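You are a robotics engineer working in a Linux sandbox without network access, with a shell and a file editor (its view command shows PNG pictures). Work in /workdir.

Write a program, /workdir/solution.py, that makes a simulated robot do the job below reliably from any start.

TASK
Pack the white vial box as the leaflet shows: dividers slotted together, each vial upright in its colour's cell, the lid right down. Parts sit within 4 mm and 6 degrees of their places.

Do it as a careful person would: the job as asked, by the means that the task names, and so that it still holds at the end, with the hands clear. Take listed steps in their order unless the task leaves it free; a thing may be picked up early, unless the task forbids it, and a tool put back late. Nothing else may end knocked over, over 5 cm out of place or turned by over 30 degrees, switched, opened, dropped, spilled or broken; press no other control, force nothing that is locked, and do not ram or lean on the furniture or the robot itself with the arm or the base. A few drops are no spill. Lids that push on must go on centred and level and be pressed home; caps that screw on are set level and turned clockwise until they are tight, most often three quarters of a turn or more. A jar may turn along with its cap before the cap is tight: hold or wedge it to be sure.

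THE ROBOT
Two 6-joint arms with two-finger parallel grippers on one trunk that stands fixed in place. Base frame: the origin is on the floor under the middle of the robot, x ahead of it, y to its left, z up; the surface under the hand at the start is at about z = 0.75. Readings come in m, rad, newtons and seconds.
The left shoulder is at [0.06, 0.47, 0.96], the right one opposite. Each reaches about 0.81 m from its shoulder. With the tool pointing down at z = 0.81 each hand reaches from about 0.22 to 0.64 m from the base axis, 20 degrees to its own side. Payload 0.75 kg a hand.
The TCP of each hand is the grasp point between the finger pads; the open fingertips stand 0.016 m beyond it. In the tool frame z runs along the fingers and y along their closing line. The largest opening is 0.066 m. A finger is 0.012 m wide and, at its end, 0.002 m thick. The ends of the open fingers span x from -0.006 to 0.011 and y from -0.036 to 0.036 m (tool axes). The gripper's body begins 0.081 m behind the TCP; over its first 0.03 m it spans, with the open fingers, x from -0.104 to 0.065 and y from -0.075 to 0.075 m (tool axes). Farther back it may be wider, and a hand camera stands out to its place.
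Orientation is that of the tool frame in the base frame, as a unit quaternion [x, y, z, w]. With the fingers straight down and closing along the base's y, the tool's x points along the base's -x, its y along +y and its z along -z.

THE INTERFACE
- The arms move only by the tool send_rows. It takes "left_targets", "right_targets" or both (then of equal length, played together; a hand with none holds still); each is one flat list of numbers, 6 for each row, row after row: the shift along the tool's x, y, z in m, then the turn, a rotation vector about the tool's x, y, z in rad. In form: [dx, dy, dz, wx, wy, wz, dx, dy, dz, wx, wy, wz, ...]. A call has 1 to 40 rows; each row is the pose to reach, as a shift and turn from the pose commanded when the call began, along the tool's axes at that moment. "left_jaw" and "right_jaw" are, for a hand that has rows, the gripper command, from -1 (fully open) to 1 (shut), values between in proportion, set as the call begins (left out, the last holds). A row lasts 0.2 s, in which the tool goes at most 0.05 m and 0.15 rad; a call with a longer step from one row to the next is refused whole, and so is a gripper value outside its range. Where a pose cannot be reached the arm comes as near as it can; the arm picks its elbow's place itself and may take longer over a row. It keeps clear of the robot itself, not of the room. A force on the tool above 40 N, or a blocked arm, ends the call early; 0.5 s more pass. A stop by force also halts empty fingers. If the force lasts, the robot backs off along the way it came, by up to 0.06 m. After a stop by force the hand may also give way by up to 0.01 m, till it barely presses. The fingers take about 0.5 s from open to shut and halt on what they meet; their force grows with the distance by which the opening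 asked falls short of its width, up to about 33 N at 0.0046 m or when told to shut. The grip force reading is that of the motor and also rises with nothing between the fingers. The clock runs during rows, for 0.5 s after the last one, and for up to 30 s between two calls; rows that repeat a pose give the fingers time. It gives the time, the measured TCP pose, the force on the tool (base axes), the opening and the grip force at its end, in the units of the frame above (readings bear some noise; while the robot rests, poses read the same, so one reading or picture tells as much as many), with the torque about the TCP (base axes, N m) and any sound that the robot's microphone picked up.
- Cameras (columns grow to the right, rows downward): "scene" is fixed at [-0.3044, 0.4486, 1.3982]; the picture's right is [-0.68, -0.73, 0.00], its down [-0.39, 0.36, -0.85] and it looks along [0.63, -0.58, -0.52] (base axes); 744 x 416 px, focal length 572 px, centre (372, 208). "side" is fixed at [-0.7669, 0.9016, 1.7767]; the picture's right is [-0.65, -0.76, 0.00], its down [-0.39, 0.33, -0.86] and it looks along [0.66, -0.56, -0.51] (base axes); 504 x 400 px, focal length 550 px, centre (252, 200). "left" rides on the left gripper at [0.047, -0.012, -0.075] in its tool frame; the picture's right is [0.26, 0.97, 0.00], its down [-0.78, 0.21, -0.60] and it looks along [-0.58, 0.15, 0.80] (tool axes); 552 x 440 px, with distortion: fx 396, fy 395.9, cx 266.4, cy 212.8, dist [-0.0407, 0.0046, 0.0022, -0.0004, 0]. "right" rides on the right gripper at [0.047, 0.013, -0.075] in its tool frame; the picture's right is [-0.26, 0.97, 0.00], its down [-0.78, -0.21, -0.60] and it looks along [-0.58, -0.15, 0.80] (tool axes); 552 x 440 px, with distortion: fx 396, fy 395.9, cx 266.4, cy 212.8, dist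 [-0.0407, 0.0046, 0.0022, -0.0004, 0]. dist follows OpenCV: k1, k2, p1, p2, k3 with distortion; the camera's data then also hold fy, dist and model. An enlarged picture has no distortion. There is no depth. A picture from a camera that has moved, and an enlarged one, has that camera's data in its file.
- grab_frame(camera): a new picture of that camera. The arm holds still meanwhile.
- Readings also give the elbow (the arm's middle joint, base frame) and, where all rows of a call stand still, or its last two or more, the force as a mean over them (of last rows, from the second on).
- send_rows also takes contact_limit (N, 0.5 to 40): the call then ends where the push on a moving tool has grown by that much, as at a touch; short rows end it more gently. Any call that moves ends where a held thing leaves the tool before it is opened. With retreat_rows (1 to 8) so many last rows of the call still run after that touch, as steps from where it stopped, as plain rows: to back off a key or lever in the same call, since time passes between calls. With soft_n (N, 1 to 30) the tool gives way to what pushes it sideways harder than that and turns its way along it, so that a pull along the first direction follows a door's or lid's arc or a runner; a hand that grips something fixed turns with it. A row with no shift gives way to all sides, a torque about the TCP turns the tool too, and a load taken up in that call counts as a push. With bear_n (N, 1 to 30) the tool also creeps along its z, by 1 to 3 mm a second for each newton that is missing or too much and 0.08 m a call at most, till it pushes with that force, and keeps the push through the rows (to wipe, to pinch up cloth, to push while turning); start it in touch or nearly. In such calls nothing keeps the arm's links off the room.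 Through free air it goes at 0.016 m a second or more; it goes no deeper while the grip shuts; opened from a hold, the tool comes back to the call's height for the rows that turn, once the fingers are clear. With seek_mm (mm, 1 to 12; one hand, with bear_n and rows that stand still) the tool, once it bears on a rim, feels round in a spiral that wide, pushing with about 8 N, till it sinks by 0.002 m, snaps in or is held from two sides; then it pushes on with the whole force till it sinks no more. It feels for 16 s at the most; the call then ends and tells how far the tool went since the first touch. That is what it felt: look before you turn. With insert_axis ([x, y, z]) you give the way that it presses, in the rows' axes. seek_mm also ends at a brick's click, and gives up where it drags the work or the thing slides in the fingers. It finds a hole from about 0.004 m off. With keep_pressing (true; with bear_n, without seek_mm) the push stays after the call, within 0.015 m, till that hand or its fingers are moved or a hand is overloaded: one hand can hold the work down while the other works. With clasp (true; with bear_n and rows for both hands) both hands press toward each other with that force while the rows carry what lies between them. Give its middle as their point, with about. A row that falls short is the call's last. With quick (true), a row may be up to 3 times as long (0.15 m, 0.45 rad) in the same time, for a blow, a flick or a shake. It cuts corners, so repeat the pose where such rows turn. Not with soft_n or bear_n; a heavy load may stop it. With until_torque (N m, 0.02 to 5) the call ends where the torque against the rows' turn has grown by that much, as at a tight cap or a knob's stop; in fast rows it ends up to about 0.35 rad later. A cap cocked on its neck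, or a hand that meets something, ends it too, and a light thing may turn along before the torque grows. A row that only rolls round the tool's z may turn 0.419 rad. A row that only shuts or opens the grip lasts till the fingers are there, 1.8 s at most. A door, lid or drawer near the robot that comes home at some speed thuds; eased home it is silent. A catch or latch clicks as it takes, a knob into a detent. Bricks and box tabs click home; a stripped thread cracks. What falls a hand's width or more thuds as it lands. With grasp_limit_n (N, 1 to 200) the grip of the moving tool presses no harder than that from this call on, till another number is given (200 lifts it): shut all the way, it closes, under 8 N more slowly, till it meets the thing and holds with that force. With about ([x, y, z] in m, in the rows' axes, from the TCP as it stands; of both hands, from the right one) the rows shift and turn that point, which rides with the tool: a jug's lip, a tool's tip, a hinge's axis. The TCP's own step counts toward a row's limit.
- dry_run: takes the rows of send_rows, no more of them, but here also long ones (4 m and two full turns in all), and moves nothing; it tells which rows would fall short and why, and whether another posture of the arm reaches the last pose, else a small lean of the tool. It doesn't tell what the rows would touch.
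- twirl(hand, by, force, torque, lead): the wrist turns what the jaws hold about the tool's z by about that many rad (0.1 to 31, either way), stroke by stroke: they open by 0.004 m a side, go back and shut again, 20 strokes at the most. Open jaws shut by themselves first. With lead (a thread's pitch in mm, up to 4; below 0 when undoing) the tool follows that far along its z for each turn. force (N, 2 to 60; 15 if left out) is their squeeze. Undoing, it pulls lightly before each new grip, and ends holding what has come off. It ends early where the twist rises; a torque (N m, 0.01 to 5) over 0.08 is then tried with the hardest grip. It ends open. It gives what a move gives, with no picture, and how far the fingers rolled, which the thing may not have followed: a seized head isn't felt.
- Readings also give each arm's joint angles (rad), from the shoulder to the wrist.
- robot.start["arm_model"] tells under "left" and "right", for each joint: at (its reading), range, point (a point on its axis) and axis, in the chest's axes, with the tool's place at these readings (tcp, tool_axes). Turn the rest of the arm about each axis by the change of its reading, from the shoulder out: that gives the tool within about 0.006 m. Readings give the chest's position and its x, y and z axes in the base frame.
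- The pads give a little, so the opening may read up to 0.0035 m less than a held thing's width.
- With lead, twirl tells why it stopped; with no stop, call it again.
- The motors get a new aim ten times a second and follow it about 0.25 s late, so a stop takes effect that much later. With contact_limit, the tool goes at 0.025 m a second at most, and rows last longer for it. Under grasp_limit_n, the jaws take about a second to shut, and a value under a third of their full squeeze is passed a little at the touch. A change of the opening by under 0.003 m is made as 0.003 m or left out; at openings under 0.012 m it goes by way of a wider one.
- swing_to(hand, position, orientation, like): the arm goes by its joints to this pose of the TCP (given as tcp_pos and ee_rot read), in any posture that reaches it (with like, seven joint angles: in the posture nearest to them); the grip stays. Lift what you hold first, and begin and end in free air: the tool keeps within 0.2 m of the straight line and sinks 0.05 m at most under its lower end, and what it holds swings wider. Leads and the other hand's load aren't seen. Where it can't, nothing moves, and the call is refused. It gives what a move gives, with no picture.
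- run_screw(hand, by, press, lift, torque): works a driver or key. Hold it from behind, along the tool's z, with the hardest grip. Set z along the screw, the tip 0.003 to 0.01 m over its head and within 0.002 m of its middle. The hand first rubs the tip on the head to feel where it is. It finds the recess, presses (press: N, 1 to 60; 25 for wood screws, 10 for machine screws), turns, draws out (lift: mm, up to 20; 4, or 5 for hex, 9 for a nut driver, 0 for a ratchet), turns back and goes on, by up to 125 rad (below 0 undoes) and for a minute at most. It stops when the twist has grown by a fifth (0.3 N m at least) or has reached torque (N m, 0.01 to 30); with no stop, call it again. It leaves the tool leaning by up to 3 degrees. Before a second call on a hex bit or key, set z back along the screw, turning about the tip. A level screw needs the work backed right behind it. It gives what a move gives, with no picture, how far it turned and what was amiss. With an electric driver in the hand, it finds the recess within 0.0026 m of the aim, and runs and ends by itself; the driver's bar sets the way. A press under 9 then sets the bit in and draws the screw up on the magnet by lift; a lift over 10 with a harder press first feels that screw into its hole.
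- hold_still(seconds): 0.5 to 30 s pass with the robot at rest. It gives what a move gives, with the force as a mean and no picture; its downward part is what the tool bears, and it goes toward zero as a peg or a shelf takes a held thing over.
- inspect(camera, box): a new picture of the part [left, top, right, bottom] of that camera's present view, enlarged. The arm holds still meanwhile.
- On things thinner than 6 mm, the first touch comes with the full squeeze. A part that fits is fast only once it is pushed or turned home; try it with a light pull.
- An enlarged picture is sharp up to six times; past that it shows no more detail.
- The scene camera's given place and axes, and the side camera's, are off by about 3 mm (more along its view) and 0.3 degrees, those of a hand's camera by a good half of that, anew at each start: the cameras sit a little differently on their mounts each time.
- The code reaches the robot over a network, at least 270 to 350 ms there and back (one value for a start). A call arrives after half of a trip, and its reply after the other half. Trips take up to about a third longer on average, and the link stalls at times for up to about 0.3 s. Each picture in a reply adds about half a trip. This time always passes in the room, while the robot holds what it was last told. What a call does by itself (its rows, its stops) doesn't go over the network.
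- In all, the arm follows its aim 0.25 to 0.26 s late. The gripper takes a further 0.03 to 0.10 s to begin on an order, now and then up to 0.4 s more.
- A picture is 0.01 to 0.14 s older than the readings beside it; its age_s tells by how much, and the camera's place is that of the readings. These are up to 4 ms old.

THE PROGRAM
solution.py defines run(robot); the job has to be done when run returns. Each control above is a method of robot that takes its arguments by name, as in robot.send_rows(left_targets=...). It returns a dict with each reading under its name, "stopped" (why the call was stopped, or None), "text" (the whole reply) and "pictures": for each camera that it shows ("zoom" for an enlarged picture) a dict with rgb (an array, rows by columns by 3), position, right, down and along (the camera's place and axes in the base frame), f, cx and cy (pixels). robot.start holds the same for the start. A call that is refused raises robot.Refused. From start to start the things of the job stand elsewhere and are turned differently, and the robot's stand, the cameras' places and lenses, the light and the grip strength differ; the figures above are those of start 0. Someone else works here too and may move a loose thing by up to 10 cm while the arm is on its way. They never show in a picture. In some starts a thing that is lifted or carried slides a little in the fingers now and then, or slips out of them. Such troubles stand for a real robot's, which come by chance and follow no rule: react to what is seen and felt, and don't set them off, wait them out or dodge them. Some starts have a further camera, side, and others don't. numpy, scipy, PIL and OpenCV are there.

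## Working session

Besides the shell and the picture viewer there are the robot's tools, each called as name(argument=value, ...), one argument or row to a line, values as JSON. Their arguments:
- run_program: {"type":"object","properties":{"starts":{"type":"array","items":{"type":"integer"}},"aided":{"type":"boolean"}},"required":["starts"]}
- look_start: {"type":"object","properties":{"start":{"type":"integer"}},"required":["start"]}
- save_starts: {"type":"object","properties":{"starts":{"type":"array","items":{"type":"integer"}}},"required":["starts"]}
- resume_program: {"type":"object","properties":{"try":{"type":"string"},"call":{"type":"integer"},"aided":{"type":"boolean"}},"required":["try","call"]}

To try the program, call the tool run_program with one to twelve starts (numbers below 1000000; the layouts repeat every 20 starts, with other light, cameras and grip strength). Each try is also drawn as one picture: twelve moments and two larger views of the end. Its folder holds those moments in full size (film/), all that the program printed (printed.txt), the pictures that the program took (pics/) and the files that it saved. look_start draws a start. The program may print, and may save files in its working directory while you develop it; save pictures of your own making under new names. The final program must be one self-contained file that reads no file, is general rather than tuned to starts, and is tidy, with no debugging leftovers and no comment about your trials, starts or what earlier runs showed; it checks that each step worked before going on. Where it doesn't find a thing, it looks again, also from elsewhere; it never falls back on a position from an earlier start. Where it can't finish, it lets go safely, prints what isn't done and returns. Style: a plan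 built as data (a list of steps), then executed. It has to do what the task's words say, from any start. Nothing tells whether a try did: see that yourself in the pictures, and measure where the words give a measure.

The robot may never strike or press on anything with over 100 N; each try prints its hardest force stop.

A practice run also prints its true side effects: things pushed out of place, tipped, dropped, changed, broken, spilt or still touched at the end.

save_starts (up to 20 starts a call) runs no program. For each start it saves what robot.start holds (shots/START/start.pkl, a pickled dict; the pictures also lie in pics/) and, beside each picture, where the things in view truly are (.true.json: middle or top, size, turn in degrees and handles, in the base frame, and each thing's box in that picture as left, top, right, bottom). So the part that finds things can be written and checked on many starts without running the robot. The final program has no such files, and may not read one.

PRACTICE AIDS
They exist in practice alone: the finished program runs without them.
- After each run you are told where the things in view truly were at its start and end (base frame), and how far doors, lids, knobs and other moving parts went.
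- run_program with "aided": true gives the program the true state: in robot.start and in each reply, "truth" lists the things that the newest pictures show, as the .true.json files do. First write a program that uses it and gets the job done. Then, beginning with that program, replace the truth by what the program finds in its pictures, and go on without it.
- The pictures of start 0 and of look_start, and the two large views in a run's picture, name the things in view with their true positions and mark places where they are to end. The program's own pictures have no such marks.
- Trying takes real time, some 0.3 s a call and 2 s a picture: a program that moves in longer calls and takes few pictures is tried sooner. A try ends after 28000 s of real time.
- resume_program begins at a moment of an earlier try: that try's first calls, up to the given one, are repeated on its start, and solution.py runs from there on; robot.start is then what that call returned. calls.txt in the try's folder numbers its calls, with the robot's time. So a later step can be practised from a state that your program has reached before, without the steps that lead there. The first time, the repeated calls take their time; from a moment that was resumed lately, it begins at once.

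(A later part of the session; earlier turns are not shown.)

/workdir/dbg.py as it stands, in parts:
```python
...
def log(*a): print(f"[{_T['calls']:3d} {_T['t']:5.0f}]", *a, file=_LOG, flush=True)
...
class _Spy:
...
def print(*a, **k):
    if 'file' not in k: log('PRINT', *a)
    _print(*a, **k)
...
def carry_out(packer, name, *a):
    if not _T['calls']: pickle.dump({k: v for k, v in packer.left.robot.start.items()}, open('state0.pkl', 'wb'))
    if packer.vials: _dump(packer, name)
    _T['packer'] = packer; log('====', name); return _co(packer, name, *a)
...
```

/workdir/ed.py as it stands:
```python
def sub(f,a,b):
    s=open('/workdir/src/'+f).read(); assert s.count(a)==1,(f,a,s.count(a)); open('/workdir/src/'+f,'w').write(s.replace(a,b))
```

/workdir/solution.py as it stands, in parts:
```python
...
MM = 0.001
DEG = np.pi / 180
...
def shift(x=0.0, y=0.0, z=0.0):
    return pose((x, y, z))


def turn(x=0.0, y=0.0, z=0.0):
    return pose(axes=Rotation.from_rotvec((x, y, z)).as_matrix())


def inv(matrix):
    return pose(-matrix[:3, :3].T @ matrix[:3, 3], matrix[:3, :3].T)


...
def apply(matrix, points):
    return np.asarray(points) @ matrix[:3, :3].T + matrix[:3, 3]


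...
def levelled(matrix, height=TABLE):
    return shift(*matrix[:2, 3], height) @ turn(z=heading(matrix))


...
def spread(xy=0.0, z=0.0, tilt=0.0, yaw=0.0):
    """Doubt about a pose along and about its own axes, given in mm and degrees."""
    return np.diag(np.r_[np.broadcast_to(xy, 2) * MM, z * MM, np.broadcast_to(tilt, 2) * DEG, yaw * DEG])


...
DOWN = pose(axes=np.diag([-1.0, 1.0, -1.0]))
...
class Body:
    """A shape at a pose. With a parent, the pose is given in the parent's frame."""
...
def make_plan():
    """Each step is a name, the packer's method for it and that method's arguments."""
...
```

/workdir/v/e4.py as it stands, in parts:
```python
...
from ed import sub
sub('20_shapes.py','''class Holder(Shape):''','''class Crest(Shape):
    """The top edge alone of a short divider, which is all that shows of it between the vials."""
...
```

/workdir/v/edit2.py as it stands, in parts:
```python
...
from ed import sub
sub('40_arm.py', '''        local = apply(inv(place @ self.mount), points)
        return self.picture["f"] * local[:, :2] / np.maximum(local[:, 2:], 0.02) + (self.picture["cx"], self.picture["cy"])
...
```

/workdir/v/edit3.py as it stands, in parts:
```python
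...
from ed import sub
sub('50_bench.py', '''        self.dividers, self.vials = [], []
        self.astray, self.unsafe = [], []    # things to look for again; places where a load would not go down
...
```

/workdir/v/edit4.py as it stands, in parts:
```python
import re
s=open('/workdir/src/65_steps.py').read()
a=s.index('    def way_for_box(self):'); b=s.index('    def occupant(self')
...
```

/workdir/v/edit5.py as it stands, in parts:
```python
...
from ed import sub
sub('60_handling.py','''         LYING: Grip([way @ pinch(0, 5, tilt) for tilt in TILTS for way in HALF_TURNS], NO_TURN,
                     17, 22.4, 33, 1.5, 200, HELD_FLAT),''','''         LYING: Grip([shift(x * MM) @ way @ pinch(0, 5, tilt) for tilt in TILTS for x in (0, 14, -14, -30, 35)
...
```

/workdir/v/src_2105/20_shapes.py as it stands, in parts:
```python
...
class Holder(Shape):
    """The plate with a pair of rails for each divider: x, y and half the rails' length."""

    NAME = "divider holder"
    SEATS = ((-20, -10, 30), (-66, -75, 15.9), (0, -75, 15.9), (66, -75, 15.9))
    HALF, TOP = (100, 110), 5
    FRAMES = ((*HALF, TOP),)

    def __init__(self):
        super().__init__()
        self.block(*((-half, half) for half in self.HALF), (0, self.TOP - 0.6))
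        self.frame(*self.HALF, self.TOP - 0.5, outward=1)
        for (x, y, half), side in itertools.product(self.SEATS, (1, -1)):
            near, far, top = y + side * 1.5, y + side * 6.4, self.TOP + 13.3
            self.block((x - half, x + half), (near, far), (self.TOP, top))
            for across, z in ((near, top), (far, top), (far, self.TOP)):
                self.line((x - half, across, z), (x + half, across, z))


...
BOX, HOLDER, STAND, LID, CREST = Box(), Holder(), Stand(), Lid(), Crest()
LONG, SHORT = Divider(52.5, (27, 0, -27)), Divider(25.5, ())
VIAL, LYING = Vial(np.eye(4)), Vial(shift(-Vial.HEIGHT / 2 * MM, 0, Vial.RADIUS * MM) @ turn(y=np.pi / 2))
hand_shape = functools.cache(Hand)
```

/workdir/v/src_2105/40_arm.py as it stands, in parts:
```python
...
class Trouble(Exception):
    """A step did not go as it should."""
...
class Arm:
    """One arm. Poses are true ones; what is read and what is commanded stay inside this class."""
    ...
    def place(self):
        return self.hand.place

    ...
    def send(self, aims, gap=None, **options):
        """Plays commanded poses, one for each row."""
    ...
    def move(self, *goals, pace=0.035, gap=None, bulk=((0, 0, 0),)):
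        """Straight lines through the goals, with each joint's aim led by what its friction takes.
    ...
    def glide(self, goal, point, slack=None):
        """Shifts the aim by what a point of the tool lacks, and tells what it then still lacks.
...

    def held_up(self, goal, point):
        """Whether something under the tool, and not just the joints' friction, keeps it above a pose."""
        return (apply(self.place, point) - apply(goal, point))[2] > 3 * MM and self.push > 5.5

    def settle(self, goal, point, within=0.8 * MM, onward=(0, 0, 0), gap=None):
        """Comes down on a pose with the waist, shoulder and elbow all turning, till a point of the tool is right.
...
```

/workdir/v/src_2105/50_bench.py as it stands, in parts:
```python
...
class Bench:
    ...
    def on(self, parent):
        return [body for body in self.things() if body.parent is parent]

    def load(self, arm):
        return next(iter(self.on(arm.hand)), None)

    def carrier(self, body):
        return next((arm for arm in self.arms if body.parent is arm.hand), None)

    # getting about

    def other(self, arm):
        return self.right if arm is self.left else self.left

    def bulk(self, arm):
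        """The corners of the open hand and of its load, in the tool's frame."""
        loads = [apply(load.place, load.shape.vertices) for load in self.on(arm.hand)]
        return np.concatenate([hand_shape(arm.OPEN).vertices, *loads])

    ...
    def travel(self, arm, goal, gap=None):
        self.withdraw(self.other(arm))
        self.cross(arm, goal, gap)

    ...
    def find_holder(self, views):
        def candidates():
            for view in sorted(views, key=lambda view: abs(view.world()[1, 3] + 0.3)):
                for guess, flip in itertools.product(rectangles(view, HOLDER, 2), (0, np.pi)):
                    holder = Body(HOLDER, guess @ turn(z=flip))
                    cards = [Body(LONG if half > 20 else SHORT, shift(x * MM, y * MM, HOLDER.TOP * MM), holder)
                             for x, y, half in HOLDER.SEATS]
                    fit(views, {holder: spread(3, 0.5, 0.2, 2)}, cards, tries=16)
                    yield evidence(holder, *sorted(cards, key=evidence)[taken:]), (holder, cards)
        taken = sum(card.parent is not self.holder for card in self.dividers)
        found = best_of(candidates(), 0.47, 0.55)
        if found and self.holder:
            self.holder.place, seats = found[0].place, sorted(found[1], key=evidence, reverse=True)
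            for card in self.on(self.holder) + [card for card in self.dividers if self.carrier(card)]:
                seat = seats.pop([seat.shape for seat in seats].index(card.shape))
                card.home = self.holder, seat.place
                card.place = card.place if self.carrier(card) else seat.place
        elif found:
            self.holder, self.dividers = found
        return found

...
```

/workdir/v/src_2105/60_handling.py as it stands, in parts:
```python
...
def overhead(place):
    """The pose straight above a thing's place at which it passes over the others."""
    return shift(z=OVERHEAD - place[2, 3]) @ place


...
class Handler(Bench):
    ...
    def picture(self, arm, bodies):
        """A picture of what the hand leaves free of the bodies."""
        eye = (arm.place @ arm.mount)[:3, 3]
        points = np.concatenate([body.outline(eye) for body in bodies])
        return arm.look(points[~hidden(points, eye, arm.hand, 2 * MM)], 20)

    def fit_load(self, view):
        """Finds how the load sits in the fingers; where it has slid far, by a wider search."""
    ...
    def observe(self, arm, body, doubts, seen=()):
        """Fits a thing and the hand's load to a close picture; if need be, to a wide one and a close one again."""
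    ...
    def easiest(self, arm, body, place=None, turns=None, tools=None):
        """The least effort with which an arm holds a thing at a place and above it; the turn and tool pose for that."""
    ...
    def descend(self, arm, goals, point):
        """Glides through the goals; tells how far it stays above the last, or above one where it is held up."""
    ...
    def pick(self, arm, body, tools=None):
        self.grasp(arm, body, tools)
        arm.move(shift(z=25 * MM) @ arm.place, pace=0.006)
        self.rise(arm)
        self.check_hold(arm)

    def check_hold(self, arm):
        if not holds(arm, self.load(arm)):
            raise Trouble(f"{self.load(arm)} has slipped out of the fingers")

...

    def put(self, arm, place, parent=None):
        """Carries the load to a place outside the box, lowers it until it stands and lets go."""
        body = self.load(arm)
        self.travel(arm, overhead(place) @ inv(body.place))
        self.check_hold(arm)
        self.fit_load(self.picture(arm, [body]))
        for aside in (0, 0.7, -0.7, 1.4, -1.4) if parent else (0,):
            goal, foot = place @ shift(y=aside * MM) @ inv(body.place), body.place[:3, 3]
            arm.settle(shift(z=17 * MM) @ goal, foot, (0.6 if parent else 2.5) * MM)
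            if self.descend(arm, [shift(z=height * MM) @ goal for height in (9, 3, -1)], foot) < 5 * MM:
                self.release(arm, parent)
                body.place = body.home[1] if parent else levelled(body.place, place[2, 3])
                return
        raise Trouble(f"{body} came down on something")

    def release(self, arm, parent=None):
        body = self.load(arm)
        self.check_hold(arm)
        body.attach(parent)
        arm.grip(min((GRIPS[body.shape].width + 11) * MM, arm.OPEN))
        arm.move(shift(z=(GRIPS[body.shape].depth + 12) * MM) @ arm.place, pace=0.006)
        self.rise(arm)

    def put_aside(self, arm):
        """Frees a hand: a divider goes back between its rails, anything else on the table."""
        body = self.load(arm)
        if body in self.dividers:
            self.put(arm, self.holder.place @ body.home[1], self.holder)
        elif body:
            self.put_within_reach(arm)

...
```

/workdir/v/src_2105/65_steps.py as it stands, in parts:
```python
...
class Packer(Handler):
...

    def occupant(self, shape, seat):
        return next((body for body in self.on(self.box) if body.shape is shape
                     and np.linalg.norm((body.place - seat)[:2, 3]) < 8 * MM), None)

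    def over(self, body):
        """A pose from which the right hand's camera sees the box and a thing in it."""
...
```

```bash
cd /workdir && cat mock.py | head -120; ls
```

```text
# ideal robot, no vision: checks planning on the 20 layouts. usage: mock.py [-v] layouts
from rep import *
import time
G['Arm'].SAG=np.zeros(6); G['Arm'].FRICTION=np.zeros(6)
G['Arm'].find_mount=lambda s,g:g
V='-v' in sys.argv
_gl=G['Arm'].glide
G['Arm'].glide=lambda s,g,p,slack=None:_gl(s,g,p)
class Mock:
    Refused=RuntimeError
    def __init__(s,i): s.start=pickle.load(open(f'/workdir/shots/{i}/start.pkl','rb')); s.calls=0; s.worst={}; s.notes=[]; s.dips={}
    def reply(s,side,p,gap):
        a=getattr(s.P,side); q=a.refine(p,a.joints) if not hasattr(s,'q') else s.q
        if hasattr(s,'q'): del s.q
        assert q is not None; s.calls+=1
        return {'stopped':None,'text':'',side+'_ft_force':(0,0,0),side+'_finger_gap':gap,side+'_tcp_pos':p[:3,3],side+'_ee_rot':Rotation.from_matrix(p[:3,:3]).as_quat(),side+'_joint angles':np.insert(q,2,0)}
    def sweep(s,a,poses,gap):
        import traceback
        names=[f.name for f in traceback.extract_stack()]; who='.'.join([n for n in names if n not in ('<module>','sweep','send_rows','send','ask','move','travel','swing_to','grasp')][-3:])
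        loads=s.P.on(a.hand); pts=np.concatenate([hand_shape(round(gap,4)).vertices]+[apply(l.place,l.shape.vertices) for l in loads])
        moved=max(np.linalg.norm((apply(p,pts)-apply(poses[0],pts))[:,:2],axis=1).max() for p in poses)
        low=min(apply(p,pts)[:,2].min() for p in poses)-TABLE
        if moved>.03 and low<.093 and 'enter' not in who and 'settle' not in who and not who.endswith('draw_box_near'): k=(who,str(loads[0]) if loads else ''); s.dips[k]=min(round(low*1000),s.dips.get(k,999))
    def swing_to(s,hand,position,orientation,like):
        a=getattr(s.P,hand); e=np.array(like)[Arm.MOTORS]
        if np.abs(e-a.joints).max()>.01: s.sweep(a,[a.forward(a.joints+(e-a.joints)*k/20)[0] for k in range(21)],a.gap)
        s.q=e; return s.reply(hand,pose(position,Rotation.from_quat(orientation).as_matrix()),getattr(s.P,hand).gap)
    def send_rows(s,**k):
        side='left' if 'left_targets' in k else 'right'; a=getattr(s.P,side); rows=np.reshape(k[side+'_targets'],(-1,6)); gap=a.gap; q=a.joints
        if side+'_jaw' in k:
            gap=(1-k[side+'_jaw'])/2*.066
            if gap==0 and 'grasp_limit_n' in k: gap=GRIPS[s.target.shape].width*MM
        h=hand_shape(round(gap,4)); others=[(b,b.outline()) for b in s.P.things() if not s.P.carrier(b)]
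        s.sweep(a,[a.aim]+[a.aim@from_step(r) for r in rows],gap)
        for r in rows:
            p=a.aim@from_step(r); q=a.refine(p,q)
            low=apply(p,h.vertices)[:,2].min()-TABLE
            if low<3*MM: s.notes.append(f'table {low*1000:.0f}')
            for b,o in others:
                d=min(h.distance(apply(inv(p),o)),b.shape.distance(apply(inv(b.world())@p,h.vertices)) if b.shape in (STAND,LID) else 1)/MM
                if d<0.5 and b is not s.target: s.worst[(s.step,str(b))]=min(d,s.worst.get((s.step,str(b)),9)); V and print('      HIT',b,round(d,1),(p[:3,3]*1000).round(),round(gap*1000),[f.name for f in __import__('traceback').extract_stack()][-6:-2])
        import traceback
        names=[f.name for f in traceback.extract_stack()]
        for l in s.P.on(a.hand):
            if 'enter' in names or ('descend' in names and names[names.index('descend')-1] in ('pack_vial','close_box')) or 'square_dividers' in names: continue
            pts=np.concatenate([l.shape.outline()[0],l.shape.vertices])
            for r in rows:
                p=a.aim@from_step(r)@l.place
                for b,o in others:
                    if l in chain(b) or b.shape is HOLDER or (b.shape is STAND and l.shape is VIAL and ('pick' in names)) or np.linalg.norm(b.middle()-p[:3,3])>.2: continue
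                    d=min(b.shape.distance(apply(inv(b.world())@p,pts)),l.shape.distance(apply(inv(p),o)))/MM
                    if d<(2.5 if l.shape is LID and 'close_box' in names and 'put' not in names else 5): k=('LOAD',str(l)[4:],str(b)[4:],names[-5]); s.worst[k]=min(d,s.worst.get(k,9))
        s.q=q; return s.reply(side,a.aim@from_step(rows[-1]),gap)
def good(*b,**k): pass
G['fit']=good; G['evidence']=lambda *a:1
def setup(i):
    r=Mock(i); P=r.P=Packer(r); T=truth(i)
    P.box,P.stand,P.holder,P.lid=(Body(sh,T[n]) for sh,n in ((BOX,'box'),(STAND,'stand'),(HOLDER,'holder'),(LID,'lid')))
    P.dividers=[Body(LONG if h>20 else SHORT,shift(x*MM,y*MM,.005),P.holder) for x,y,h in HOLDER.SEATS]
    P.vials=[Body(VIAL,shift(*c[:2],c[2]-.039),colour=n) if c[2]>.78 else Body(LYING,shift(*c[:2],.75)@turn(z=8*DEG),colour=n) for n,c in T['vials']]
    for a in P.arms: a.swing(a.joints); P.withdraw(a) if a is P.left else 0
    P.observe=P.sight_vial=P.fit_load=P.picture=good; P.circle=lambda *a:[0]; P.lid.hits=P.lid.samples=np.ones(3)*99
    r.target=None; g=P.grasp
    def grasp(arm,body,tools=None):
        r.target=body; g(arm,body,tools); r.log.append(f'{arm.side[0]}{lean(arm.place@DOWN)/DEG:.0f}')
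        if V: print('   grasp',arm.side,body,(body.world()[:3,3]*1000).round(),'lean',round(lean(arm.place@DOWN)/DEG),'q',arm.joints)
    br=P.bring
    def bring(arm,*a):
        x=br(arm,*a); c=P.in_sight(arm,arm.place,P.box).min()
        if c<20: r.log.append(f'(see {c})')
        return x
    P.bring=bring
    li0=P.look_inside
    def li(arm,cards):
        class Done(Exception): pass
        def look(*a): raise Done
        arm.look=look
        try: li0(arm,cards)
        except Done: pass
        r.log.append(f'eye {((inv(P.box.place)@arm.place@arm.mount)[:3,3]*1000).round()} lean {lean(arm.place@DOWN)/DEG:.0f} {[int(P.in_sight(arm,arm.place,c)[0]) for c in P.dividers[1:]]} box {P.in_sight(arm,arm.place,P.box)}')
    P.swing=lambda *a:0
    P.look_inside=li
    P.grasp=grasp; return r,P
if __name__=='__main__':
  for i in [int(a) for a in sys.argv[1:] if a!='-v']:
    r,P=setup(i); t=time.time(); out=[]; b0=P.box.place.copy()
    for name,action,args in make_plan()[5:]:
        r.step=name; r.log=[]
        if V: print(name)
        try: action(P,*args)
        except Trouble as e: out.append(f'FAIL {name}: {e}'); break
        out.append('>'.join(r.log))
    print(i,f'{time.time()-t:.0f}s',r.calls,'box',((P.box.place-b0)[:2,3]*1000).round(),' '.join(out),{k:round(float(v),1) for k,v in r.worst.items()},set(r.notes) or '',r.dips or '',flush=True)
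base.py
boxposes.pkl
build.py
cal1.pkl
cal1.py
cal2.py
cal3.py
dbg.py
dev.py
ed.py
geo2.py
geo3.py
geo_box.py
geofit.py
kin.py
lay.py
mock.py
mockf.py
mockg.py
mont.py
ob.py
par.sh
pics
plan_view.py
rep.py
runs
shots
solution.py
src
st.py
start0
t.py
t1.py
t10.py
t2.py
t3.py
t4.py
t5.py
t6.py
t7.py
t8.py
t9.py
v
x1.py
x2.py
x3.py
x4.py
x5.py
x6.py
x7.py
x8.py
```

```bash
cd /workdir && python3 - <<'EOF'
from ed import sub
sub('20_shapes.py', '''    HALF, TOP = (100, 110), 5
''', '''    HALF, TOP, RAIL = (100, 110), 5, 13.3
''')
sub('20_shapes.py', "self.TOP + 13.3", "self.TOP + self.RAIL")
sub('20_shapes.py', '''hand_shape = functools.cache(Hand)''', '''RAILS = [(LONG if half > 20 else SHORT, shift(x * MM, y * MM, HOLDER.TOP * MM), half * MM)
         for x, y, half in HOLDER.SEATS]
hand_shape = functools.cache(Hand)''')
sub('50_bench.py', '''                    cards = [Body(LONG if half > 20 else SHORT, shift(x * MM, y * MM, HOLDER.TOP * MM), holder)
                             for x, y, half in HOLDER.SEATS]
''', '''                    cards = [Body(shape, seat, holder) for shape, seat, _ in RAILS]
''')
sub('50_bench.py', '''    # getting about
''', '''    def occupant(self, shape, seat, parent=None):
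        """The thing of that shape at a seat in the box, or in another parent."""
        return next((body for body in self.on(parent or self.box) if body.shape is shape
                     and np.linalg.norm((body.place - seat)[:2, 3]) < 8 * MM), None)

    # getting about
''')
sub('65_steps.py', '''    def occupant(self, shape, seat):
        return next((body for body in self.on(self.box) if body.shape is shape
                     and np.linalg.norm((body.place - seat)[:2, 3]) < 8 * MM), None)

''', '')
sub('40_arm.py', '''    def held_up(self, goal, point):''', '''    def wipe(self, way, point, height):
        """Creeps along a way in small steps while it bears on something; tells whether a point sinks to a height."""
        count = int(np.linalg.norm(way) / (0.8 * MM))
        for _ in range(count):
            if apply(self.place, point)[2] < height:
                return True
            self.send([shift(*way * part / count) @ self.aim for part in (0.5, 1)])
        return False

    def held_up(self, goal, point):''')
sub('60_handling.py', '''    def put(self, arm, place, parent=None):
        """Carries the load to a place outside the box, lowers it until it stands and lets go."""
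        body = self.load(arm)
        self.travel(arm, overhead(place) @ inv(body.place))
        self.check_hold(arm)
        self.fit_load(self.picture(arm, [body]))
        for aside in (0, 0.7, -0.7, 1.4, -1.4) if parent else (0,):
            goal, foot = place @ shift(y=aside * MM) @ inv(body.place), body.place[:3, 3]
            arm.settle(shift(z=17 * MM) @ goal, foot, (0.6 if parent else 2.5) * MM)
            if self.descend(arm, [shift(z=height * MM) @ goal for height in (9, 3, -1)], foot) < 5 * MM:
                self.release(arm, parent)
                body.place = body.home[1] if parent else levelled(body.place, place[2, 3])
                return
        raise Trouble(f"{body} came down on something")
''', '''    def put(self, arm, place):
        """Carries the load to a place on the table, lowers it until it stands and lets go."""
        body = self.load(arm)
        self.travel(arm, overhead(place) @ inv(body.place))
        self.check_hold(arm)
        self.fit_load(self.picture(arm, [body]))
        goal, foot = place @ inv(body.place), body.place[:3, 3]
        arm.settle(shift(z=17 * MM) @ goal, foot, 2.5 * MM)
        if self.descend(arm, [shift(z=height * MM) @ goal for height in (9, 3, -1)], foot) > 5 * MM:
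            raise Trouble(f"{body} came down on something")
        self.release(arm)
        body.place = levelled(body.place, place[2, 3])

    def return_divider(self, arm):
        """Rests the card aslant on the end of a free pair of rails, wipes it sideways till it drops in, levels it."""
        def pitched(aside, height):
            return (holder.place @ seat @ shift(-half, aside * MM, (HOLDER.RAIL + height) * MM)
                    @ turn(y=-7 * DEG) @ shift(half) @ inv(card.place))

        card, holder = self.load(arm), self.holder
        seat, half = next((seat, half) for shape, seat, half in RAILS
                          if shape is card.shape and not self.occupant(shape, seat, holder))
        seat = seat @ self.easiest(arm, card, holder.place @ seat)[1]
        self.travel(arm, overhead(holder.place @ seat) @ inv(card.place))
        self.check_hold(arm)
        holder.place = levelled(holder.place)
        self.observe(arm, holder, {holder: spread(1.5, 0.5, 0.2, 1)}, self.on(holder))
        edge, foot, across = apply(card.place, (-half, 0, 0)), card.place[:3, 3], (holder.place @ seat)[:3, 1]
        arm.settle(pitched(-2.5, 3), edge, onward=across)
        arm.glide(pitched(-2.5, -4), edge)
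        if not arm.wipe(14 * MM * across, edge, apply(pitched(0, -2.3), edge)[2]):
            raise Trouble("the divider does not find its rails")
        holder.place = shift(*across * (across @ (apply(arm.place, edge) - apply(pitched(0, 0), edge)))) @ holder.place
        stages = [holder.place @ seat @ shift(z=height * MM) @ inv(card.place) for height in (8, 3, -1)]
        arm.move(stages[0], pace=0.002)
        if self.descend(arm, stages[1:], foot) > 5 * MM:
            raise Trouble("the divider sticks between its rails")
        self.release(arm, holder)
        card.place = seat
''')
sub('60_handling.py', '''            self.put(arm, self.holder.place @ body.home[1], self.holder)
''', '''            self.return_divider(arm)
''')
sub('50_bench.py', '''            for card in self.on(self.holder) + [card for card in self.dividers if self.carrier(card)]:
                seat = seats.pop([seat.shape for seat in seats].index(card.shape))
                card.home = self.holder, seat.place
                card.place = card.place if self.carrier(card) else seat.place
''', '''            for card in self.on(self.holder):
                card.place = seats.pop([seat.shape for seat in seats].index(card.shape)).place
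''')
EOF
cat > x9.py <<'EOF'
# ---- development only: divider put-back practice
_wipe_send = Arm.send
def _send(self, aims, *a, **k):
    _wipe_send(self, aims, *a, **k)
    if _T.get('wipe') is not None:
        P = _T['packer']; log('    wipe', apply(inv(P.holder.place), apply(self.place, _T['wipe'])) / MM, 'F', np.array(_T['last'][self.side + '_ft_force']))
Arm.send = _send
_w = Arm.wipe
def _wipe(self, way, point, height):
    _T['wipe'] = point
    try: r = _w(self, way, point, height)
    finally: _T['wipe'] = None
    log('  WIPE', r); return r
Arm.wipe = _wipe
def run(robot):
    P, plan = Packer(_Spy(robot)), make_plan()
    for step in plan[:5]:
        if not carry_out(P, *step): return
    def cycle(P, k):
        arm = P.right
        if not P.load(arm):
            P.pick(arm, P.dividers[k])
            P.travel(arm, shift(0.3, -0.12, 0.92) @ turn(z=20 * DEG) @ DOWN)
        P.put_aside(arm)
    P.recover = P.free_hands
    for k in (0, 1, 0, 3, 2):
        if not carry_out(P, f'cycle {k}', cycle, (k,)): break
    carry_out(P, *plan[-1]); print('END')
EOF
python3 build.py dbg.py x9.py && python3 -c "import ast;ast.parse(open('solution.py').read())"
```

```text
(no output)
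```

run_program(
  starts=[194,3,8,16],
)

```text
start 194: the program ran to its end; ended at 387 s after 208 calls; force stops 0; side effects: none; picture: runs/044_start194/film.png
truly, at the start (base frame, m): white vial box middle [0.37, -0.1, 0.778], turned -90.0 degrees; long card divider middle [0.313, -0.325, 0.78], turned -90.0 degrees; short card divider middle [0.248, -0.278, 0.78], turned -90.0 degrees; short card divider middle [0.248, -0.344, 0.78], turned -90.0 degrees; short card divider middle [0.248, -0.41, 0.78], turned -90.0 degrees; white box lid middle [0.449, -0.349, 0.78], turned 143.0 degrees; red sealed vial middle [0.372, 0.165, 0.793], turned -90.0 degrees; red sealed vial middle [0.308, 0.115, 0.793], turned -90.0 degrees; yellow sealed vial middle [0.308, 0.215, 0.793], turned -90.0 degrees; yellow sealed vial middle [0.372, 0.065, 0.793], turned -90.0 degrees; green sealed vial middle [0.295, -0.105, 0.789], turned -141.0 degrees; green sealed vial middle [0.354, 0.255, 0.789], turned -146.0 degrees; blue sealed vial middle [0.372, 0.115, 0.793], turned -90.0 degrees; blue sealed vial middle [0.308, 0.165, 0.793], turned -90.0 degrees; vial stand middle [0.34, 0.14, 0.761], turned -90.0 degrees; divider holder middle [0.323, -0.345, 0.759], turned -90.0 degrees
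truly, at the end (base frame, m): white vial box middle [0.37, -0.1, 0.778], turned -90.0 degrees; long card divider middle [0.306, -0.325, 0.78], turned -90.0 degrees; short card divider middle [0.241, -0.279, 0.78], turned 90.0 degrees; short card divider middle [0.241, -0.345, 0.78], turned -90.0 degrees; short card divider middle [0.242, -0.41, 0.78], turned -90.0 degrees; white box lid middle [0.447, -0.347, 0.779], turned 143.0 degrees; red sealed vial middle [0.372, 0.165, 0.793], turned -90.0 degrees; red sealed vial middle [0.308, 0.115, 0.793], turned -90.0 degrees; yellow sealed vial middle [0.308, 0.215, 0.793], turned -90.0 degrees; yellow sealed vial middle [0.372, 0.065, 0.793], turned -90.0 degrees; green sealed vial middle [0.295, -0.105, 0.789], turned -141.0 degrees; green sealed vial middle [0.354, 0.255, 0.789], turned -146.0 degrees; blue sealed vial middle [0.372, 0.115, 0.793], turned -90.0 degrees; blue sealed vial middle [0.308, 0.165, 0.793], turned -90.0 degrees; divider holder middle [0.316, -0.344, 0.759], turned -90.0 degrees; vial stand middle [0.34, 0.14, 0.761], turned -90.0 degrees
END

start 3: the program ran to its end; ended at 722 s after 456 calls; force stops 0; side effects: none; picture: runs/044_start3/film.png
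truly, at the start (base frame, m): white vial box middle [0.366, -0.039, 0.778], turned -94.0 degrees; long card divider middle [0.315, -0.268, 0.78], turned -96.0 degrees; short card divider middle [0.254, -0.216, 0.78], turned -96.0 degrees; short card divider middle [0.248, -0.281, 0.78], turned -96.0 degrees; short card divider middle [0.242, -0.347, 0.78], turned -96.0 degrees; white box lid middle [0.49, -0.211, 0.775], turned 91.0 degrees; red sealed vial middle [0.372, 0.215, 0.793], turned -90.0 degrees; red sealed vial middle [0.308, 0.165, 0.793], turned -90.0 degrees; yellow sealed vial middle [0.308, 0.265, 0.793], turned -90.0 degrees; yellow sealed vial middle [0.28, 0.029, 0.789], turned -179.0 degrees; green sealed vial middle [0.236, 0.064, 0.789], turned -6.0 degrees; green sealed vial middle [0.324, 0.372, 0.789], turned 143.0 degrees; blue sealed vial middle [0.372, 0.165, 0.793], turned -90.0 degrees; blue sealed vial middle [0.308, 0.215, 0.793], turned -90.0 degrees; vial stand middle [0.34, 0.19, 0.761], turned -90.0 degrees; vial box leaflet middle [0.58, 0.23, 0.883], turned -94.0 degrees
truly, at the end (base frame, m): white vial box middle [0.366, -0.039, 0.778], turned -94.0 degrees; long card divider middle [0.278, -0.261, 0.78], turned -96.0 degrees; short card divider middle [0.219, -0.207, 0.78], turned -96.0 degrees; short card divider middle [0.212, -0.275, 0.78], turned 84.0 degrees; short card divider middle [0.204, -0.337, 0.78], turned -96.0 degrees; white box lid middle [0.49, -0.211, 0.775], turned 91.0 degrees; red sealed vial middle [0.372, 0.215, 0.793], turned -90.0 degrees; red sealed vial middle [0.308, 0.165, 0.793], turned -90.0 degrees; yellow sealed vial middle [0.308, 0.265, 0.793], turned -90.0 degrees; yellow sealed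 vial middle [0.28, 0.029, 0.789], turned -179.0 degrees; green sealed vial middle [0.236, 0.064, 0.789], turned -6.0 degrees; green sealed vial middle [0.324, 0.372, 0.789], turned 143.0 degrees; blue sealed vial middle [0.372, 0.165, 0.793], turned -90.0 degrees; blue sealed vial middle [0.308, 0.215, 0.793], turned -90.0 degrees; divider holder middle [0.287, -0.283, 0.759], turned -96.0 degrees; vial stand middle [0.34, 0.19, 0.761], turned -90.0 degrees
cycle 0: the divider does not find its rails
cycle 0: the divider does not find its rails
cycle 0: the divider holder is not where it was
cycle 0: the divider holder is not where it was
cycle 0: the divider does not find its rails
cycle 0: the divider holder is not where it was
cycle 0: the divider holder is not where it was
cycle 0: the divider holder is not where it was
cycle 3: the divider does not find its rails
cycle 3: the divider does not find its rails
cycle 3: the right arm was stopped: out of reach
cycle 3: the right arm was stopped: out of reach
cycle 3: the right arm was stopped: out of reach
cycle 3: the right arm was stopped: out of reach
cycle 3: the right arm was stopped: out of reach
END

start 8: the program ran to its end; ended at 516 s after 280 calls; force stops 0; side effects: none; picture: runs/044_start8/film.png
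truly, at the start (base frame, m): white vial box middle [0.423, -0.21, 0.778], turned -91.0 degrees; long card divider middle [0.354, -0.421, 0.78], turned -114.0 degrees; short card divider middle [0.313, -0.353, 0.78], turned -114.0 degrees; short card divider middle [0.286, -0.413, 0.78], turned -114.0 degrees; short card divider middle [0.26, -0.474, 0.78], turned -114.0 degrees; white box lid middle [0.445, -0.481, 0.78], turned 57.0 degrees; red sealed vial middle [0.422, 0.065, 0.793], turned -90.0 degrees; red sealed vial middle [0.358, 0.015, 0.793], turned -90.0 degrees; yellow sealed vial middle [0.358, 0.115, 0.793], turned -90.0 degrees; yellow sealed vial middle [0.415, -0.096, 0.789], turned 68.0 degrees; green sealed vial middle [0.358, -0.035, 0.793], turned -90.0 degrees; green sealed vial middle [0.422, 0.115, 0.793], turned -90.0 degrees; blue sealed vial middle [0.422, 0.015, 0.793], turned -90.0 degrees; blue sealed vial middle [0.358, 0.065, 0.793], turned -90.0 degrees; vial stand middle [0.39, 0.04, 0.761], turned -90.0 degrees; divider holder middle [0.355, -0.444, 0.759], turned -114.0 degrees
truly, at the end (base frame, m): white vial box middle [0.423, -0.21, 0.778], turned -91.0 degrees; long card divider middle [0.332, -0.41, 0.78], turned -112.0 degrees; short card divider middle [0.288, -0.342, 0.78], turned 68.0 degrees; short card divider middle [0.266, -0.4, 0.78], turned 67.0 degrees; short card divider middle [0.239, -0.464, 0.78], turned -112.0 degrees; white box lid middle [0.425, -0.469, 0.78], turned 58.0 degrees; red sealed vial middle [0.422, 0.065, 0.793], turned -90.0 degrees; red sealed vial middle [0.358, 0.015, 0.793], turned -90.0 degrees; yellow sealed vial middle [0.358, 0.115, 0.793], turned -90.0 degrees; yellow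 sealed vial middle [0.415, -0.096, 0.789], turned 68.0 degrees; green sealed vial middle [0.358, -0.035, 0.793], turned -90.0 degrees; green sealed vial middle [0.422, 0.115, 0.793], turned -90.0 degrees; blue sealed vial middle [0.422, 0.015, 0.793], turned -90.0 degrees; blue sealed vial middle [0.358, 0.065, 0.793], turned -90.0 degrees; divider holder middle [0.333, -0.433, 0.759], turned -112.0 degrees; headspace cap middle [0.605, -0.41, 0.821], turned -90.0 degrees
cycle 2: the divider does not find its rails
END

start 16: the program ran to its end; ended at 379 s after 245 calls; force stops 0; side effects: none; picture: runs/044_start16/film.png
truly, at the start (base frame, m): white vial box middle [0.369, -0.025, 0.778], turned -75.0 degrees; long card divider middle [0.308, -0.22, 0.78], turned -97.0 degrees; short card divider middle [0.249, -0.167, 0.78], turned -97.0 degrees; short card divider middle [0.241, -0.233, 0.78], turned -97.0 degrees; short card divider middle [0.233, -0.298, 0.78], turned -97.0 degrees; white box lid middle [0.434, -0.291, 0.779], turned 98.0 degrees; red sealed vial middle [0.372, 0.265, 0.793], turned -90.0 degrees; red sealed vial middle [0.308, 0.215, 0.793], turned -90.0 degrees; yellow sealed vial middle [0.308, 0.315, 0.793], turned -90.0 degrees; yellow sealed vial middle [0.372, 0.165, 0.793], turned -90.0 degrees; green sealed vial middle [0.229, 0.015, 0.789], turned 134.0 degrees; green sealed vial middle [0.348, 0.381, 0.789], turned 130.0 degrees; blue sealed vial middle [0.372, 0.215, 0.793], turned -90.0 degrees; blue sealed vial middle [0.308, 0.265, 0.793], turned -90.0 degrees; vial box leaflet middle [0.573, 0.285, 0.883], turned -81.0 degrees; divider holder middle [0.316, -0.241, 0.759], turned -97.0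 degrees
truly, at the end (base frame, m): white vial box middle [0.369, -0.025, 0.778], turned -75.0 degrees; long card divider middle [0.286, -0.221, 0.78], turned -98.0 degrees; short card divider middle [0.231, -0.145, 0.78], turned -98.0 degrees; short card divider middle [0.221, -0.21, 0.78], turned -98.0 degrees; short card divider middle [0.211, -0.275, 0.78], turned -98.0 degrees; white box lid middle [0.424, -0.276, 0.779], turned 103.0 degrees; red sealed vial middle [0.372, 0.265, 0.793], turned -90.0 degrees; red sealed vial middle [0.308, 0.215, 0.793], turned -90.0 degrees; yellow sealed vial middle [0.308, 0.315, 0.793], turned -90.0 degrees; yellow sealed vial middle [0.372, 0.165, 0.793], turned -90.0 degrees; green sealed vial middle [0.229, 0.015, 0.789], turned 134.0 degrees; green sealed vial middle [0.348, 0.381, 0.789], turned 130.0 degrees; blue sealed vial middle [0.372, 0.215, 0.793], turned -90.0 degrees; blue sealed vial middle [0.308, 0.265, 0.793], turned -90.0 degrees; vial stand middle [0.34, 0.24, 0.761], turned -90.0 degrees; divider holder middle [0.295, -0.221, 0.759], turned -98.0 degrees
cycle 0: the right hand does not come to rest at its place
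cycle 0: the right hand does not come to rest at its place
cycle 0: the divider does not find its rails
cycle 0: the divider holder is not where it was
cycle 0: the divider holder is not where it was
cycle 0: the divider holder is not where it was
cycle 0: the divider holder is not where it was
cycle 0: the divider holder is not where it was
hands clear: the divider holder is not where it was
hands clear: the divider holder is not where it was
hands clear: the divider sticks between its rails
END
```

```bash
cd /workdir && grep -n "wipe\|WIPE\|====\|PRINT\|holder" runs/044_start194/log.txt | cut -c1-170 | head -90
```

```text
1:[  0     0] ==== find the box
4:[ 37    75] ==== find the vial stand
7:[ 50   101] ==== find the dividers
8:[ 50   101] SEARCH find_holder
9:[ 50   101] ==== find the lid
11:[ 50   101] ==== find the vials
15:[ 50   101]      holder None [ 320.7 -343.2  749.6] -90 0.75
29:[ 50   101] ==== cycle 0
32:[ 54   116]   o01 r holder  [ 0.3  0.2  0.1  0.1 -0.2 -0. ] ev 0.69 weak 0.65 n [58 42  0]
46:[ 66   139]   o02 r holder  [-0.4 -0.7  0.1  0.2  0.   0.1] ev 0.64 weak 0.33 n [77  4  0]
51:[ 71   147]     wipe [-50.3 -11.2  18.8] F [-3.2  1.7 15.5]
52:[ 72   148]     wipe [-50.5 -10.8  18.6] F [-4.4 -0.4 15.6]
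53:[ 73   150]     wipe [-51.1 -10.3  18.3] F [-4.6 -0.7 16.3]
54:[ 74   151]     wipe [-52.2 -10.   17.7] F [-4.9 -1.2 15.4]
55:[ 75   152]     wipe [-47.9  -9.2  13.6] F [-1.3 -0.1  1.2]
56:[ 75   152]   WIPE True
64:[ 82   166] ==== cycle 1
66:[ 85   170]   o03 r holder  [ 0.5  0.6 -0.6  0.3 -0.  -0.4] ev 0.59 weak 0.66 n [58  8  0]
80:[ 97   192]   o04 r holder  [ 1.3 -0.3  0.3 -0.1  0.  -0. ] ev 0.75 weak 0.77 n [70 44  0]
85:[102   201]     wipe [-50.6 -71.   17.8] F [ 0.7 -3.2 18.7]
86:[103   202]     wipe [-51.1 -70.6  17.7] F [ 0.9 -1.9 17.9]
87:[104   203]     wipe [-51.3 -70.5  17.7] F [ 2.2 -1.5 16.4]
88:[105   204]     wipe [-51.6 -70.6  17.7] F [ 2.  -3.3 16.8]
89:[106   206]     wipe [-52.  -70.7  18. ] F [ 3.6 -1.  14.5]
90:[107   207]     wipe [-52.2 -71.1  18. ] F [ 3.7 -1.6 13.7]
91:[108   208]     wipe [-52.4 -71.4  18.2] F [ 3.5 -1.5 12.2]
92:[109   209]     wipe [-52.5 -71.9  18.2] F [ 5.3 -1.3 12.3]
93:[110   211]     wipe [-52.8 -71.9  17.9] F [ 3.2 -2.  15.6]
94:[111   212]     wipe [-53.1 -72.5  18. ] F [ 6.1 -1.6 11.6]
95:[112   213]     wipe [-52.8 -73.2  17.8] F [ 5.5  0.1 11.4]
96:[113   214]     wipe [-53.1 -73.8  17.9] F [ 5.4  0.  11.4]
97:[114   216]     wipe [-53.2 -74.   17.8] F [ 5.1 -0.7 12.5]
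98:[115   217]     wipe [-53.  -74.7  17.9] F [6.7 1.6 9.4]
99:[116   218]     wipe [-50.3 -82.7  15.3] F [2.  0.4 1.5]
100:[116   218]   WIPE True
107:[123   232] ==== cycle 0
109:[126   236]   o05 r holder  [-1.6  0.6 -0.3  0.3 -0.1  0.8] ev 0.67 weak 0.65 n [72 43  0]
123:[138   259]   o06 r holder  [ 0.1 -0.8 -0.1  0.3 -0.1  0.2] ev 0.64 weak 0.55 n [73  6  0]
128:[143   267]     wipe [-50.1 -11.2  18.4] F [-3.8 -0.7 17.8]
129:[144   268]     wipe [-50.5 -10.5  18.3] F [-4.6 -0.8 17.9]
130:[145   270]     wipe [-50.8 -10.   18.2] F [-4.5 -0.2 17.3]
131:[146   271]     wipe [-48.  -10.6  13.7] F [-0.2 -0.4  2.3]
132:[146   271]   WIPE True
140:[154   286] ==== cycle 3
142:[157   289]   o07 r holder  [ 0.4  1.2 -0.4  0.2  0.1 -0.1] ev 0.64 weak 0.69 n [51 20  0]
156:[169   313]   o08 r holder  [-0.8 -0.  -0.2  0.1  0.  -0.1] ev 0.70 weak 0.75 n [41 31  0]
161:[174   322]     wipe [ 50.9 -75.8  14.4] F [1.3 1.1 2.3]
162:[174   322]   WIPE True
169:[181   339] ==== cycle 2
171:[184   342]   o09 r holder  [ 0.7  0.7 -0.8  0.1 -0.   0.3] ev 0.57 weak 0.00 n [64  0  0]
185:[196   365]   o10 r holder  [ 0.3 -0.4 -0.1  0.1  0.  -0.2] ev 0.63 weak 0.00 n [62  0  0]
190:[201   373]     wipe [-16.  -75.6  14.9] F [1.5 0.9 2. ]
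191:[201   373]   WIPE True
198:[208   387] ==== hands clear
199:[208   387] PRINT END
```

```bash
cd /workdir && grep -n "wipe\|WIPE\|====\|PRINT\|holder" runs/044_start3/log.txt | cut -c1-150 | head -110
```

```text
1:[  0     0] ==== find the box
4:[ 37    74] ==== find the vial stand
7:[ 50   102] ==== find the dividers
8:[ 50   102] SEARCH find_holder
9:[ 50   102] ==== find the lid
11:[ 50   102] ==== find the vials
15:[ 50   102]      holder None [ 318.5 -287.9  749.3] -95 0.73
29:[ 50   102] ==== cycle 0
32:[ 54   116]   o01 r holder  [ 0.7 -0.3 -0.2 -0.2 -0.1  0.2] ev 0.72 weak 0.72 n [73 42  0]
46:[ 66   137]   o02 r holder  [ 0.4 -0.3 -0.4 -0.  -0.  -0.5] ev 0.63 weak 0.00 n [84  0  0]
51:[ 71   145]     wipe [ 8.4 -5.7 19.3] F [-1.8 -2.4 19.4]
52:[ 72   146]     wipe [ 8.1 -5.2 19.3] F [-0.2 -2.7 19.3]
53:[ 73   147]     wipe [ 7.7 -5.  19.4] F [ 0.1 -2.4 16.6]
54:[ 74   149]     wipe [ 7.6 -4.9 19.4] F [ 2.  -1.1 16.7]
55:[ 75   150]     wipe [ 7.4 -4.9 19.4] F [ 1.4 -1.4 15.6]
56:[ 76   151]     wipe [ 7.3 -4.9 19.4] F [ 2.4 -2.7 17.6]
57:[ 77   152]     wipe [ 7.1 -4.8 19.4] F [ 2.8 -1.9 17.6]
58:[ 78   154]     wipe [ 7.4 -5.1 19.4] F [ 3.7 -3.  13.6]
59:[ 79   155]     wipe [ 7.3 -5.5 19.5] F [ 4.3 -1.2 12.3]
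60:[ 80   156]     wipe [ 7.1 -6.2 19.4] F [ 4.5 -2.2 13.7]
61:[ 81   157]     wipe [ 6.9 -6.6 19.3] F [ 3.9 -3.4 15.5]
62:[ 82   158]     wipe [ 6.7 -6.7 19.4] F [ 4.6 -2.1 16.7]
63:[ 83   160]     wipe [ 6.7 -7.1 19.4] F [ 5.7 -1.9 12.3]
64:[ 84   161]     wipe [ 6.5 -7.5 19.3] F [ 5.3 -1.7 14.6]
65:[ 85   162]     wipe [ 6.4 -8.3 19.3] F [ 6.1 -0.6 11.9]
66:[ 86   163]     wipe [ 6.3 -9.1 19.5] F [ 6.7 -1.3 11. ]
67:[ 87   165]     wipe [ 6.3 -9.8 19.6] F [ 5.2 -0.2 11.7]
68:[ 87   165]   WIPE False
69:[ 87   165] PRINT cycle 0: the divider does not find its rails
74:[ 91   169]   o03 r holder  [-0.1 -2.  -0.4 -0.1  0.  -0.2] ev 0.61 weak 0.00 n [80  0  0]
82:[ 99   182]     wipe [ 9.  -5.9 19. ] F [-1.6 -5.2 20.4]
83:[100   183]     wipe [ 8.6 -5.5 19.1] F [-1.5 -3.9 19.9]
84:[101   184]     wipe [ 8.4 -4.9 19. ] F [-0.5 -4.4 21.8]
85:[102   186]     wipe [ 8.2 -4.9 19.1] F [ 0.9 -3.6 18. ]
86:[103   187]     wipe [ 7.7 -5.2 19.2] F [ 2.4 -1.8 15.8]
87:[104   188]     wipe [ 7.4 -5.3 19.2] F [ 2.4 -1.8 15.3]
88:[105   189]     wipe [ 7.3 -5.3 19.2] F [ 2.4 -2.6 17.3]
89:[106   190]     wipe [ 6.9 -5.4 19.3] F [ 2.9 -3.  15.7]
90:[107   192]     wipe [ 6.6 -6.1 19.5] F [ 5.1 -2.8 13.1]
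91:[108   193]     wipe [ 6.5 -6.5 19.5] F [ 3.9 -3.5 13.3]
92:[109   194]     wipe [ 6.3 -6.9 19.5] F [ 4.6 -1.5 14.3]
93:[110   195]     wipe [ 6.5 -7.6 19.3] F [ 5.2 -1.3 12.4]
94:[111   197]     wipe [ 6.3 -8.1 19.6] F [ 5.9 -1.2 12. ]
95:[112   198]     wipe [ 6.  -8.5 19.5] F [ 5.6 -1.4 14.2]
96:[113   199]     wipe [ 6.1 -8.9 19.5] F [ 3.4 -2.9 12.4]
97:[114   200]     wipe [ 6.3 -9.9 19.6] F [ 6.5 -0.3 11. ]
98:[115   202]     wipe [  7.7 -19.9  15. ] F [ 2.3 -0.6  3. ]
99:[115   202]   WIPE False
100:[115   202] PRINT cycle 0: the divider does not find its rails
105:[119   206]   o04 r holder  [ 0.2  1.8  0.2  0.   0.  -0.4] ev 0.18 weak 0.00 n [73  0  0]
108:[121   208]   o05 r holder  [ 0.2  3.2  0.5 -0.5 -0.   0.7] ev 0.21 weak 0.00 n [68  0  0]
111:[123   210]   o06 r holder  [ 0.1 -0.   0.1 -0.1 -0.   0. ] ev 0.22 weak 0.00 n [75  0  0]
112:[123   210] PRINT cycle 0: the divider holder is not where it was
116:[126   214]   o07 r holder  [ 0.  -2.4 -0.2  0.1 -0.  -0.3] ev 0.24 weak 0.00 n [81  0  0]
119:[128   216]   o08 r holder  [ 2.3 -2.8 -0.3  0.3 -0.  -0.4] ev 0.29 weak 0.00 n [78  0  0]
122:[130   218]   o09 r holder  [ 0.2 -0.1  0.   0.  -0.  -0. ] ev 0.30 weak 0.00 n [83  0  0]
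123:[130   218] PRINT cycle 0: the divider holder is not where it was
127:[134   228]   o10 r holder  [ 0.7 -2.5  0.1 -0.   0.   0.5] ev 0.20 weak 0.03 n [73  6  0]
130:[136   230]   o11 r holder  [ -3.7 -12.8  -0.9   0.3  -0.   -0.4] ev 0.62 weak 0.23 n [58  3  0]
133:[138   232]   o12 r holder  [-0.   0.4  0.   0.1  0.  -0. ] ev 0.68 weak 0.45 n [64  3  0]
138:[143   241]     wipe [-51.4 -11.5  19.5] F [-3.5 -0.5 15.1]
139:[144   242]     wipe [-51.5 -11.   19.2] F [-2.9 -0.1 16. ]
140:[145   243]     wipe [-51.8 -10.6  19.1] F [-3.2 -0.6 15.5]
141:[146   244]     wipe [-52.  -10.5  19.1] F [-4.2 -0.7 15.6]
142:[147   246]     wipe [-49.6  -9.4  13.8] F [-0.2  0.3  2.2]
143:[147   246]   WIPE True
151:[154   258] ==== cycle 1
153:[158   266]   o13 r holder  [ 0.2  0.9 -0.2 -0.1  0.  -0.2] ev 0.65 weak 0.70 n [38 26  0]
167:[170   286]   o14 r holder  [ 0.4  0.1  0.  -0.2 -0.1  0.1] ev 0.73 weak 0.73 n [64 46  0]
175:[178   299]     wipe [-51.1 -71.2  18.8] F [ 0.6 -1.9 17. ]
176:[179   300]     wipe [-51.8 -71.4  19. ] F [ 2.3 -2.2 15.8]
177:[180   302]     wipe [-52.2 -71.4  19.1] F [ 2.5 -1.5 14.5]
178:[181   303]     wipe [-52.4 -71.6  18.9] F [ 1.7 -2.7 17.7]
179:[182   304]     wipe [-52.8 -71.7  18.9] F [ 2.7 -2.3 16.6]
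180:[183   305]     wipe [-53.3 -71.9  19.2] F [ 3.7 -3.3 15.5]
181:[184   306]     wipe [-53.4 -72.3  19.2] F [ 4.4 -1.8 16.9]
182:[185   308]     wipe [-53.6 -72.7  19.1] F [ 4.6 -0.9 14.9]
183:[186   309]     wipe [-54.  -73.2  19.2] F [ 5.5 -0.7 15.5]
184:[187   310]     wipe [-54.4 -73.9  19.2] F [ 4.2 -1.5 16.3]
185:[188   311]     wipe [-54.6 -74.4  19.2] F [ 4.6 -2.  15.2]
186:[189   313]     wipe [-54.7 -75.   19.3] F [ 4.2 -1.4 15.3]
187:[190   314]     wipe [-54.7 -75.7  19.3] F [ 4.2 -0.1 14.1]
188:[191   315]     wipe [-51.8 -82.9  14.9] F [1.1 0.2 2.6]
189:[191   315]   WIPE True
196:[197   326] ==== cycle 0
198:[200   330]   o15 r holder  [-0.7  2.   0.2 -0.2 -0.2  0.8] ev 0.68 weak 0.65 n [75 42  0]
212:[212   351]   o16 r holder  [ 0.1  0.1 -0.3 -0.1 -0.  -0.6] ev 0.61 weak 0.00 n [81  0  0]
217:[217   359]     wipe [ 7.8 -5.7 19.8] F [-0.7 -3.4 19.9]
218:[218   360]     wipe [ 7.4 -5.2 19.9] F [-0.3 -3.3 20.4]
219:[219   361]     wipe [ 7.1 -4.7 19.8] F [ 0.5 -2.6 21. ]
220:[220   363]     wipe [ 7.2 -4.8 19.9] F [ 2.7 -2.4 16.2]
221:[221   364]     wipe [ 7.  -4.7 19.9] F [ 1.9 -3.4 18.9]
222:[222   365]     wipe [ 6.5 -5.  19.9] F [ 2.6 -3.1 17.7]
223:[223   366]     wipe [ 6.3 -5.3 20. ] F [ 4.6 -2.1 12.4]
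224:[224   368]     wipe [ 6.7 -5.9 19.7] F [ 3.1 -2.5 14.7]
225:[225   369]     wipe [ 6.5 -6.2 20. ] F [ 5.1 -1.5 14.1]
226:[226   370]     wipe [ 6.5 -6.6 19.9] F [ 4.7 -1.8 13.1]
227:[227   371]     wipe [ 6.3 -6.9 19.6] F [ 3.5 -2.6 13.8]
228:[228   372]     wipe [ 6.3 -7.8 19.9] F [ 5.4 -1.7 13.2]
229:[229   374]     wipe [ 6.4 -8.2 19.7] F [ 5.8 -0.7 12. ]
230:[230   375]     wipe [ 6.4 -8.4 19.6] F [ 4.7 -2.5 16.7]
231:[231   376]     wipe [ 6. -9. 20.] F [ 5.7 -2.6 15.5]
232:[232   377]     wipe [  5.7 -10.   19.8] F [ 5.9 -2.1 12.6]
233:[233   379]     wipe [  7.9 -19.   15.4] F [1.8 0.7 2.5]
234:[233   379]   WIPE False
235:[233   379] PRINT cycle 0: the divider does not find its rails
240:[237   383]   o17 r holder  [-0.2  5.  -0.4  0.1 -0.  -0.5] ev 0.18 weak 0.00 n [70  0  0]
243:[239   386]   o18 r holder  [-0.5  4.8 -1.1  0.1  0.  -0.5] ev 0.23 weak 0.00 n [65  0  0]
246:[241   388]   o19 r holder  [ 0.2  0.5 -0.2  0.1 -0.   0. ] ev 0.22 weak 0.00 n [73  0  0]
247:[241   388] PRINT cycle 0: the divider holder is not where it was
```

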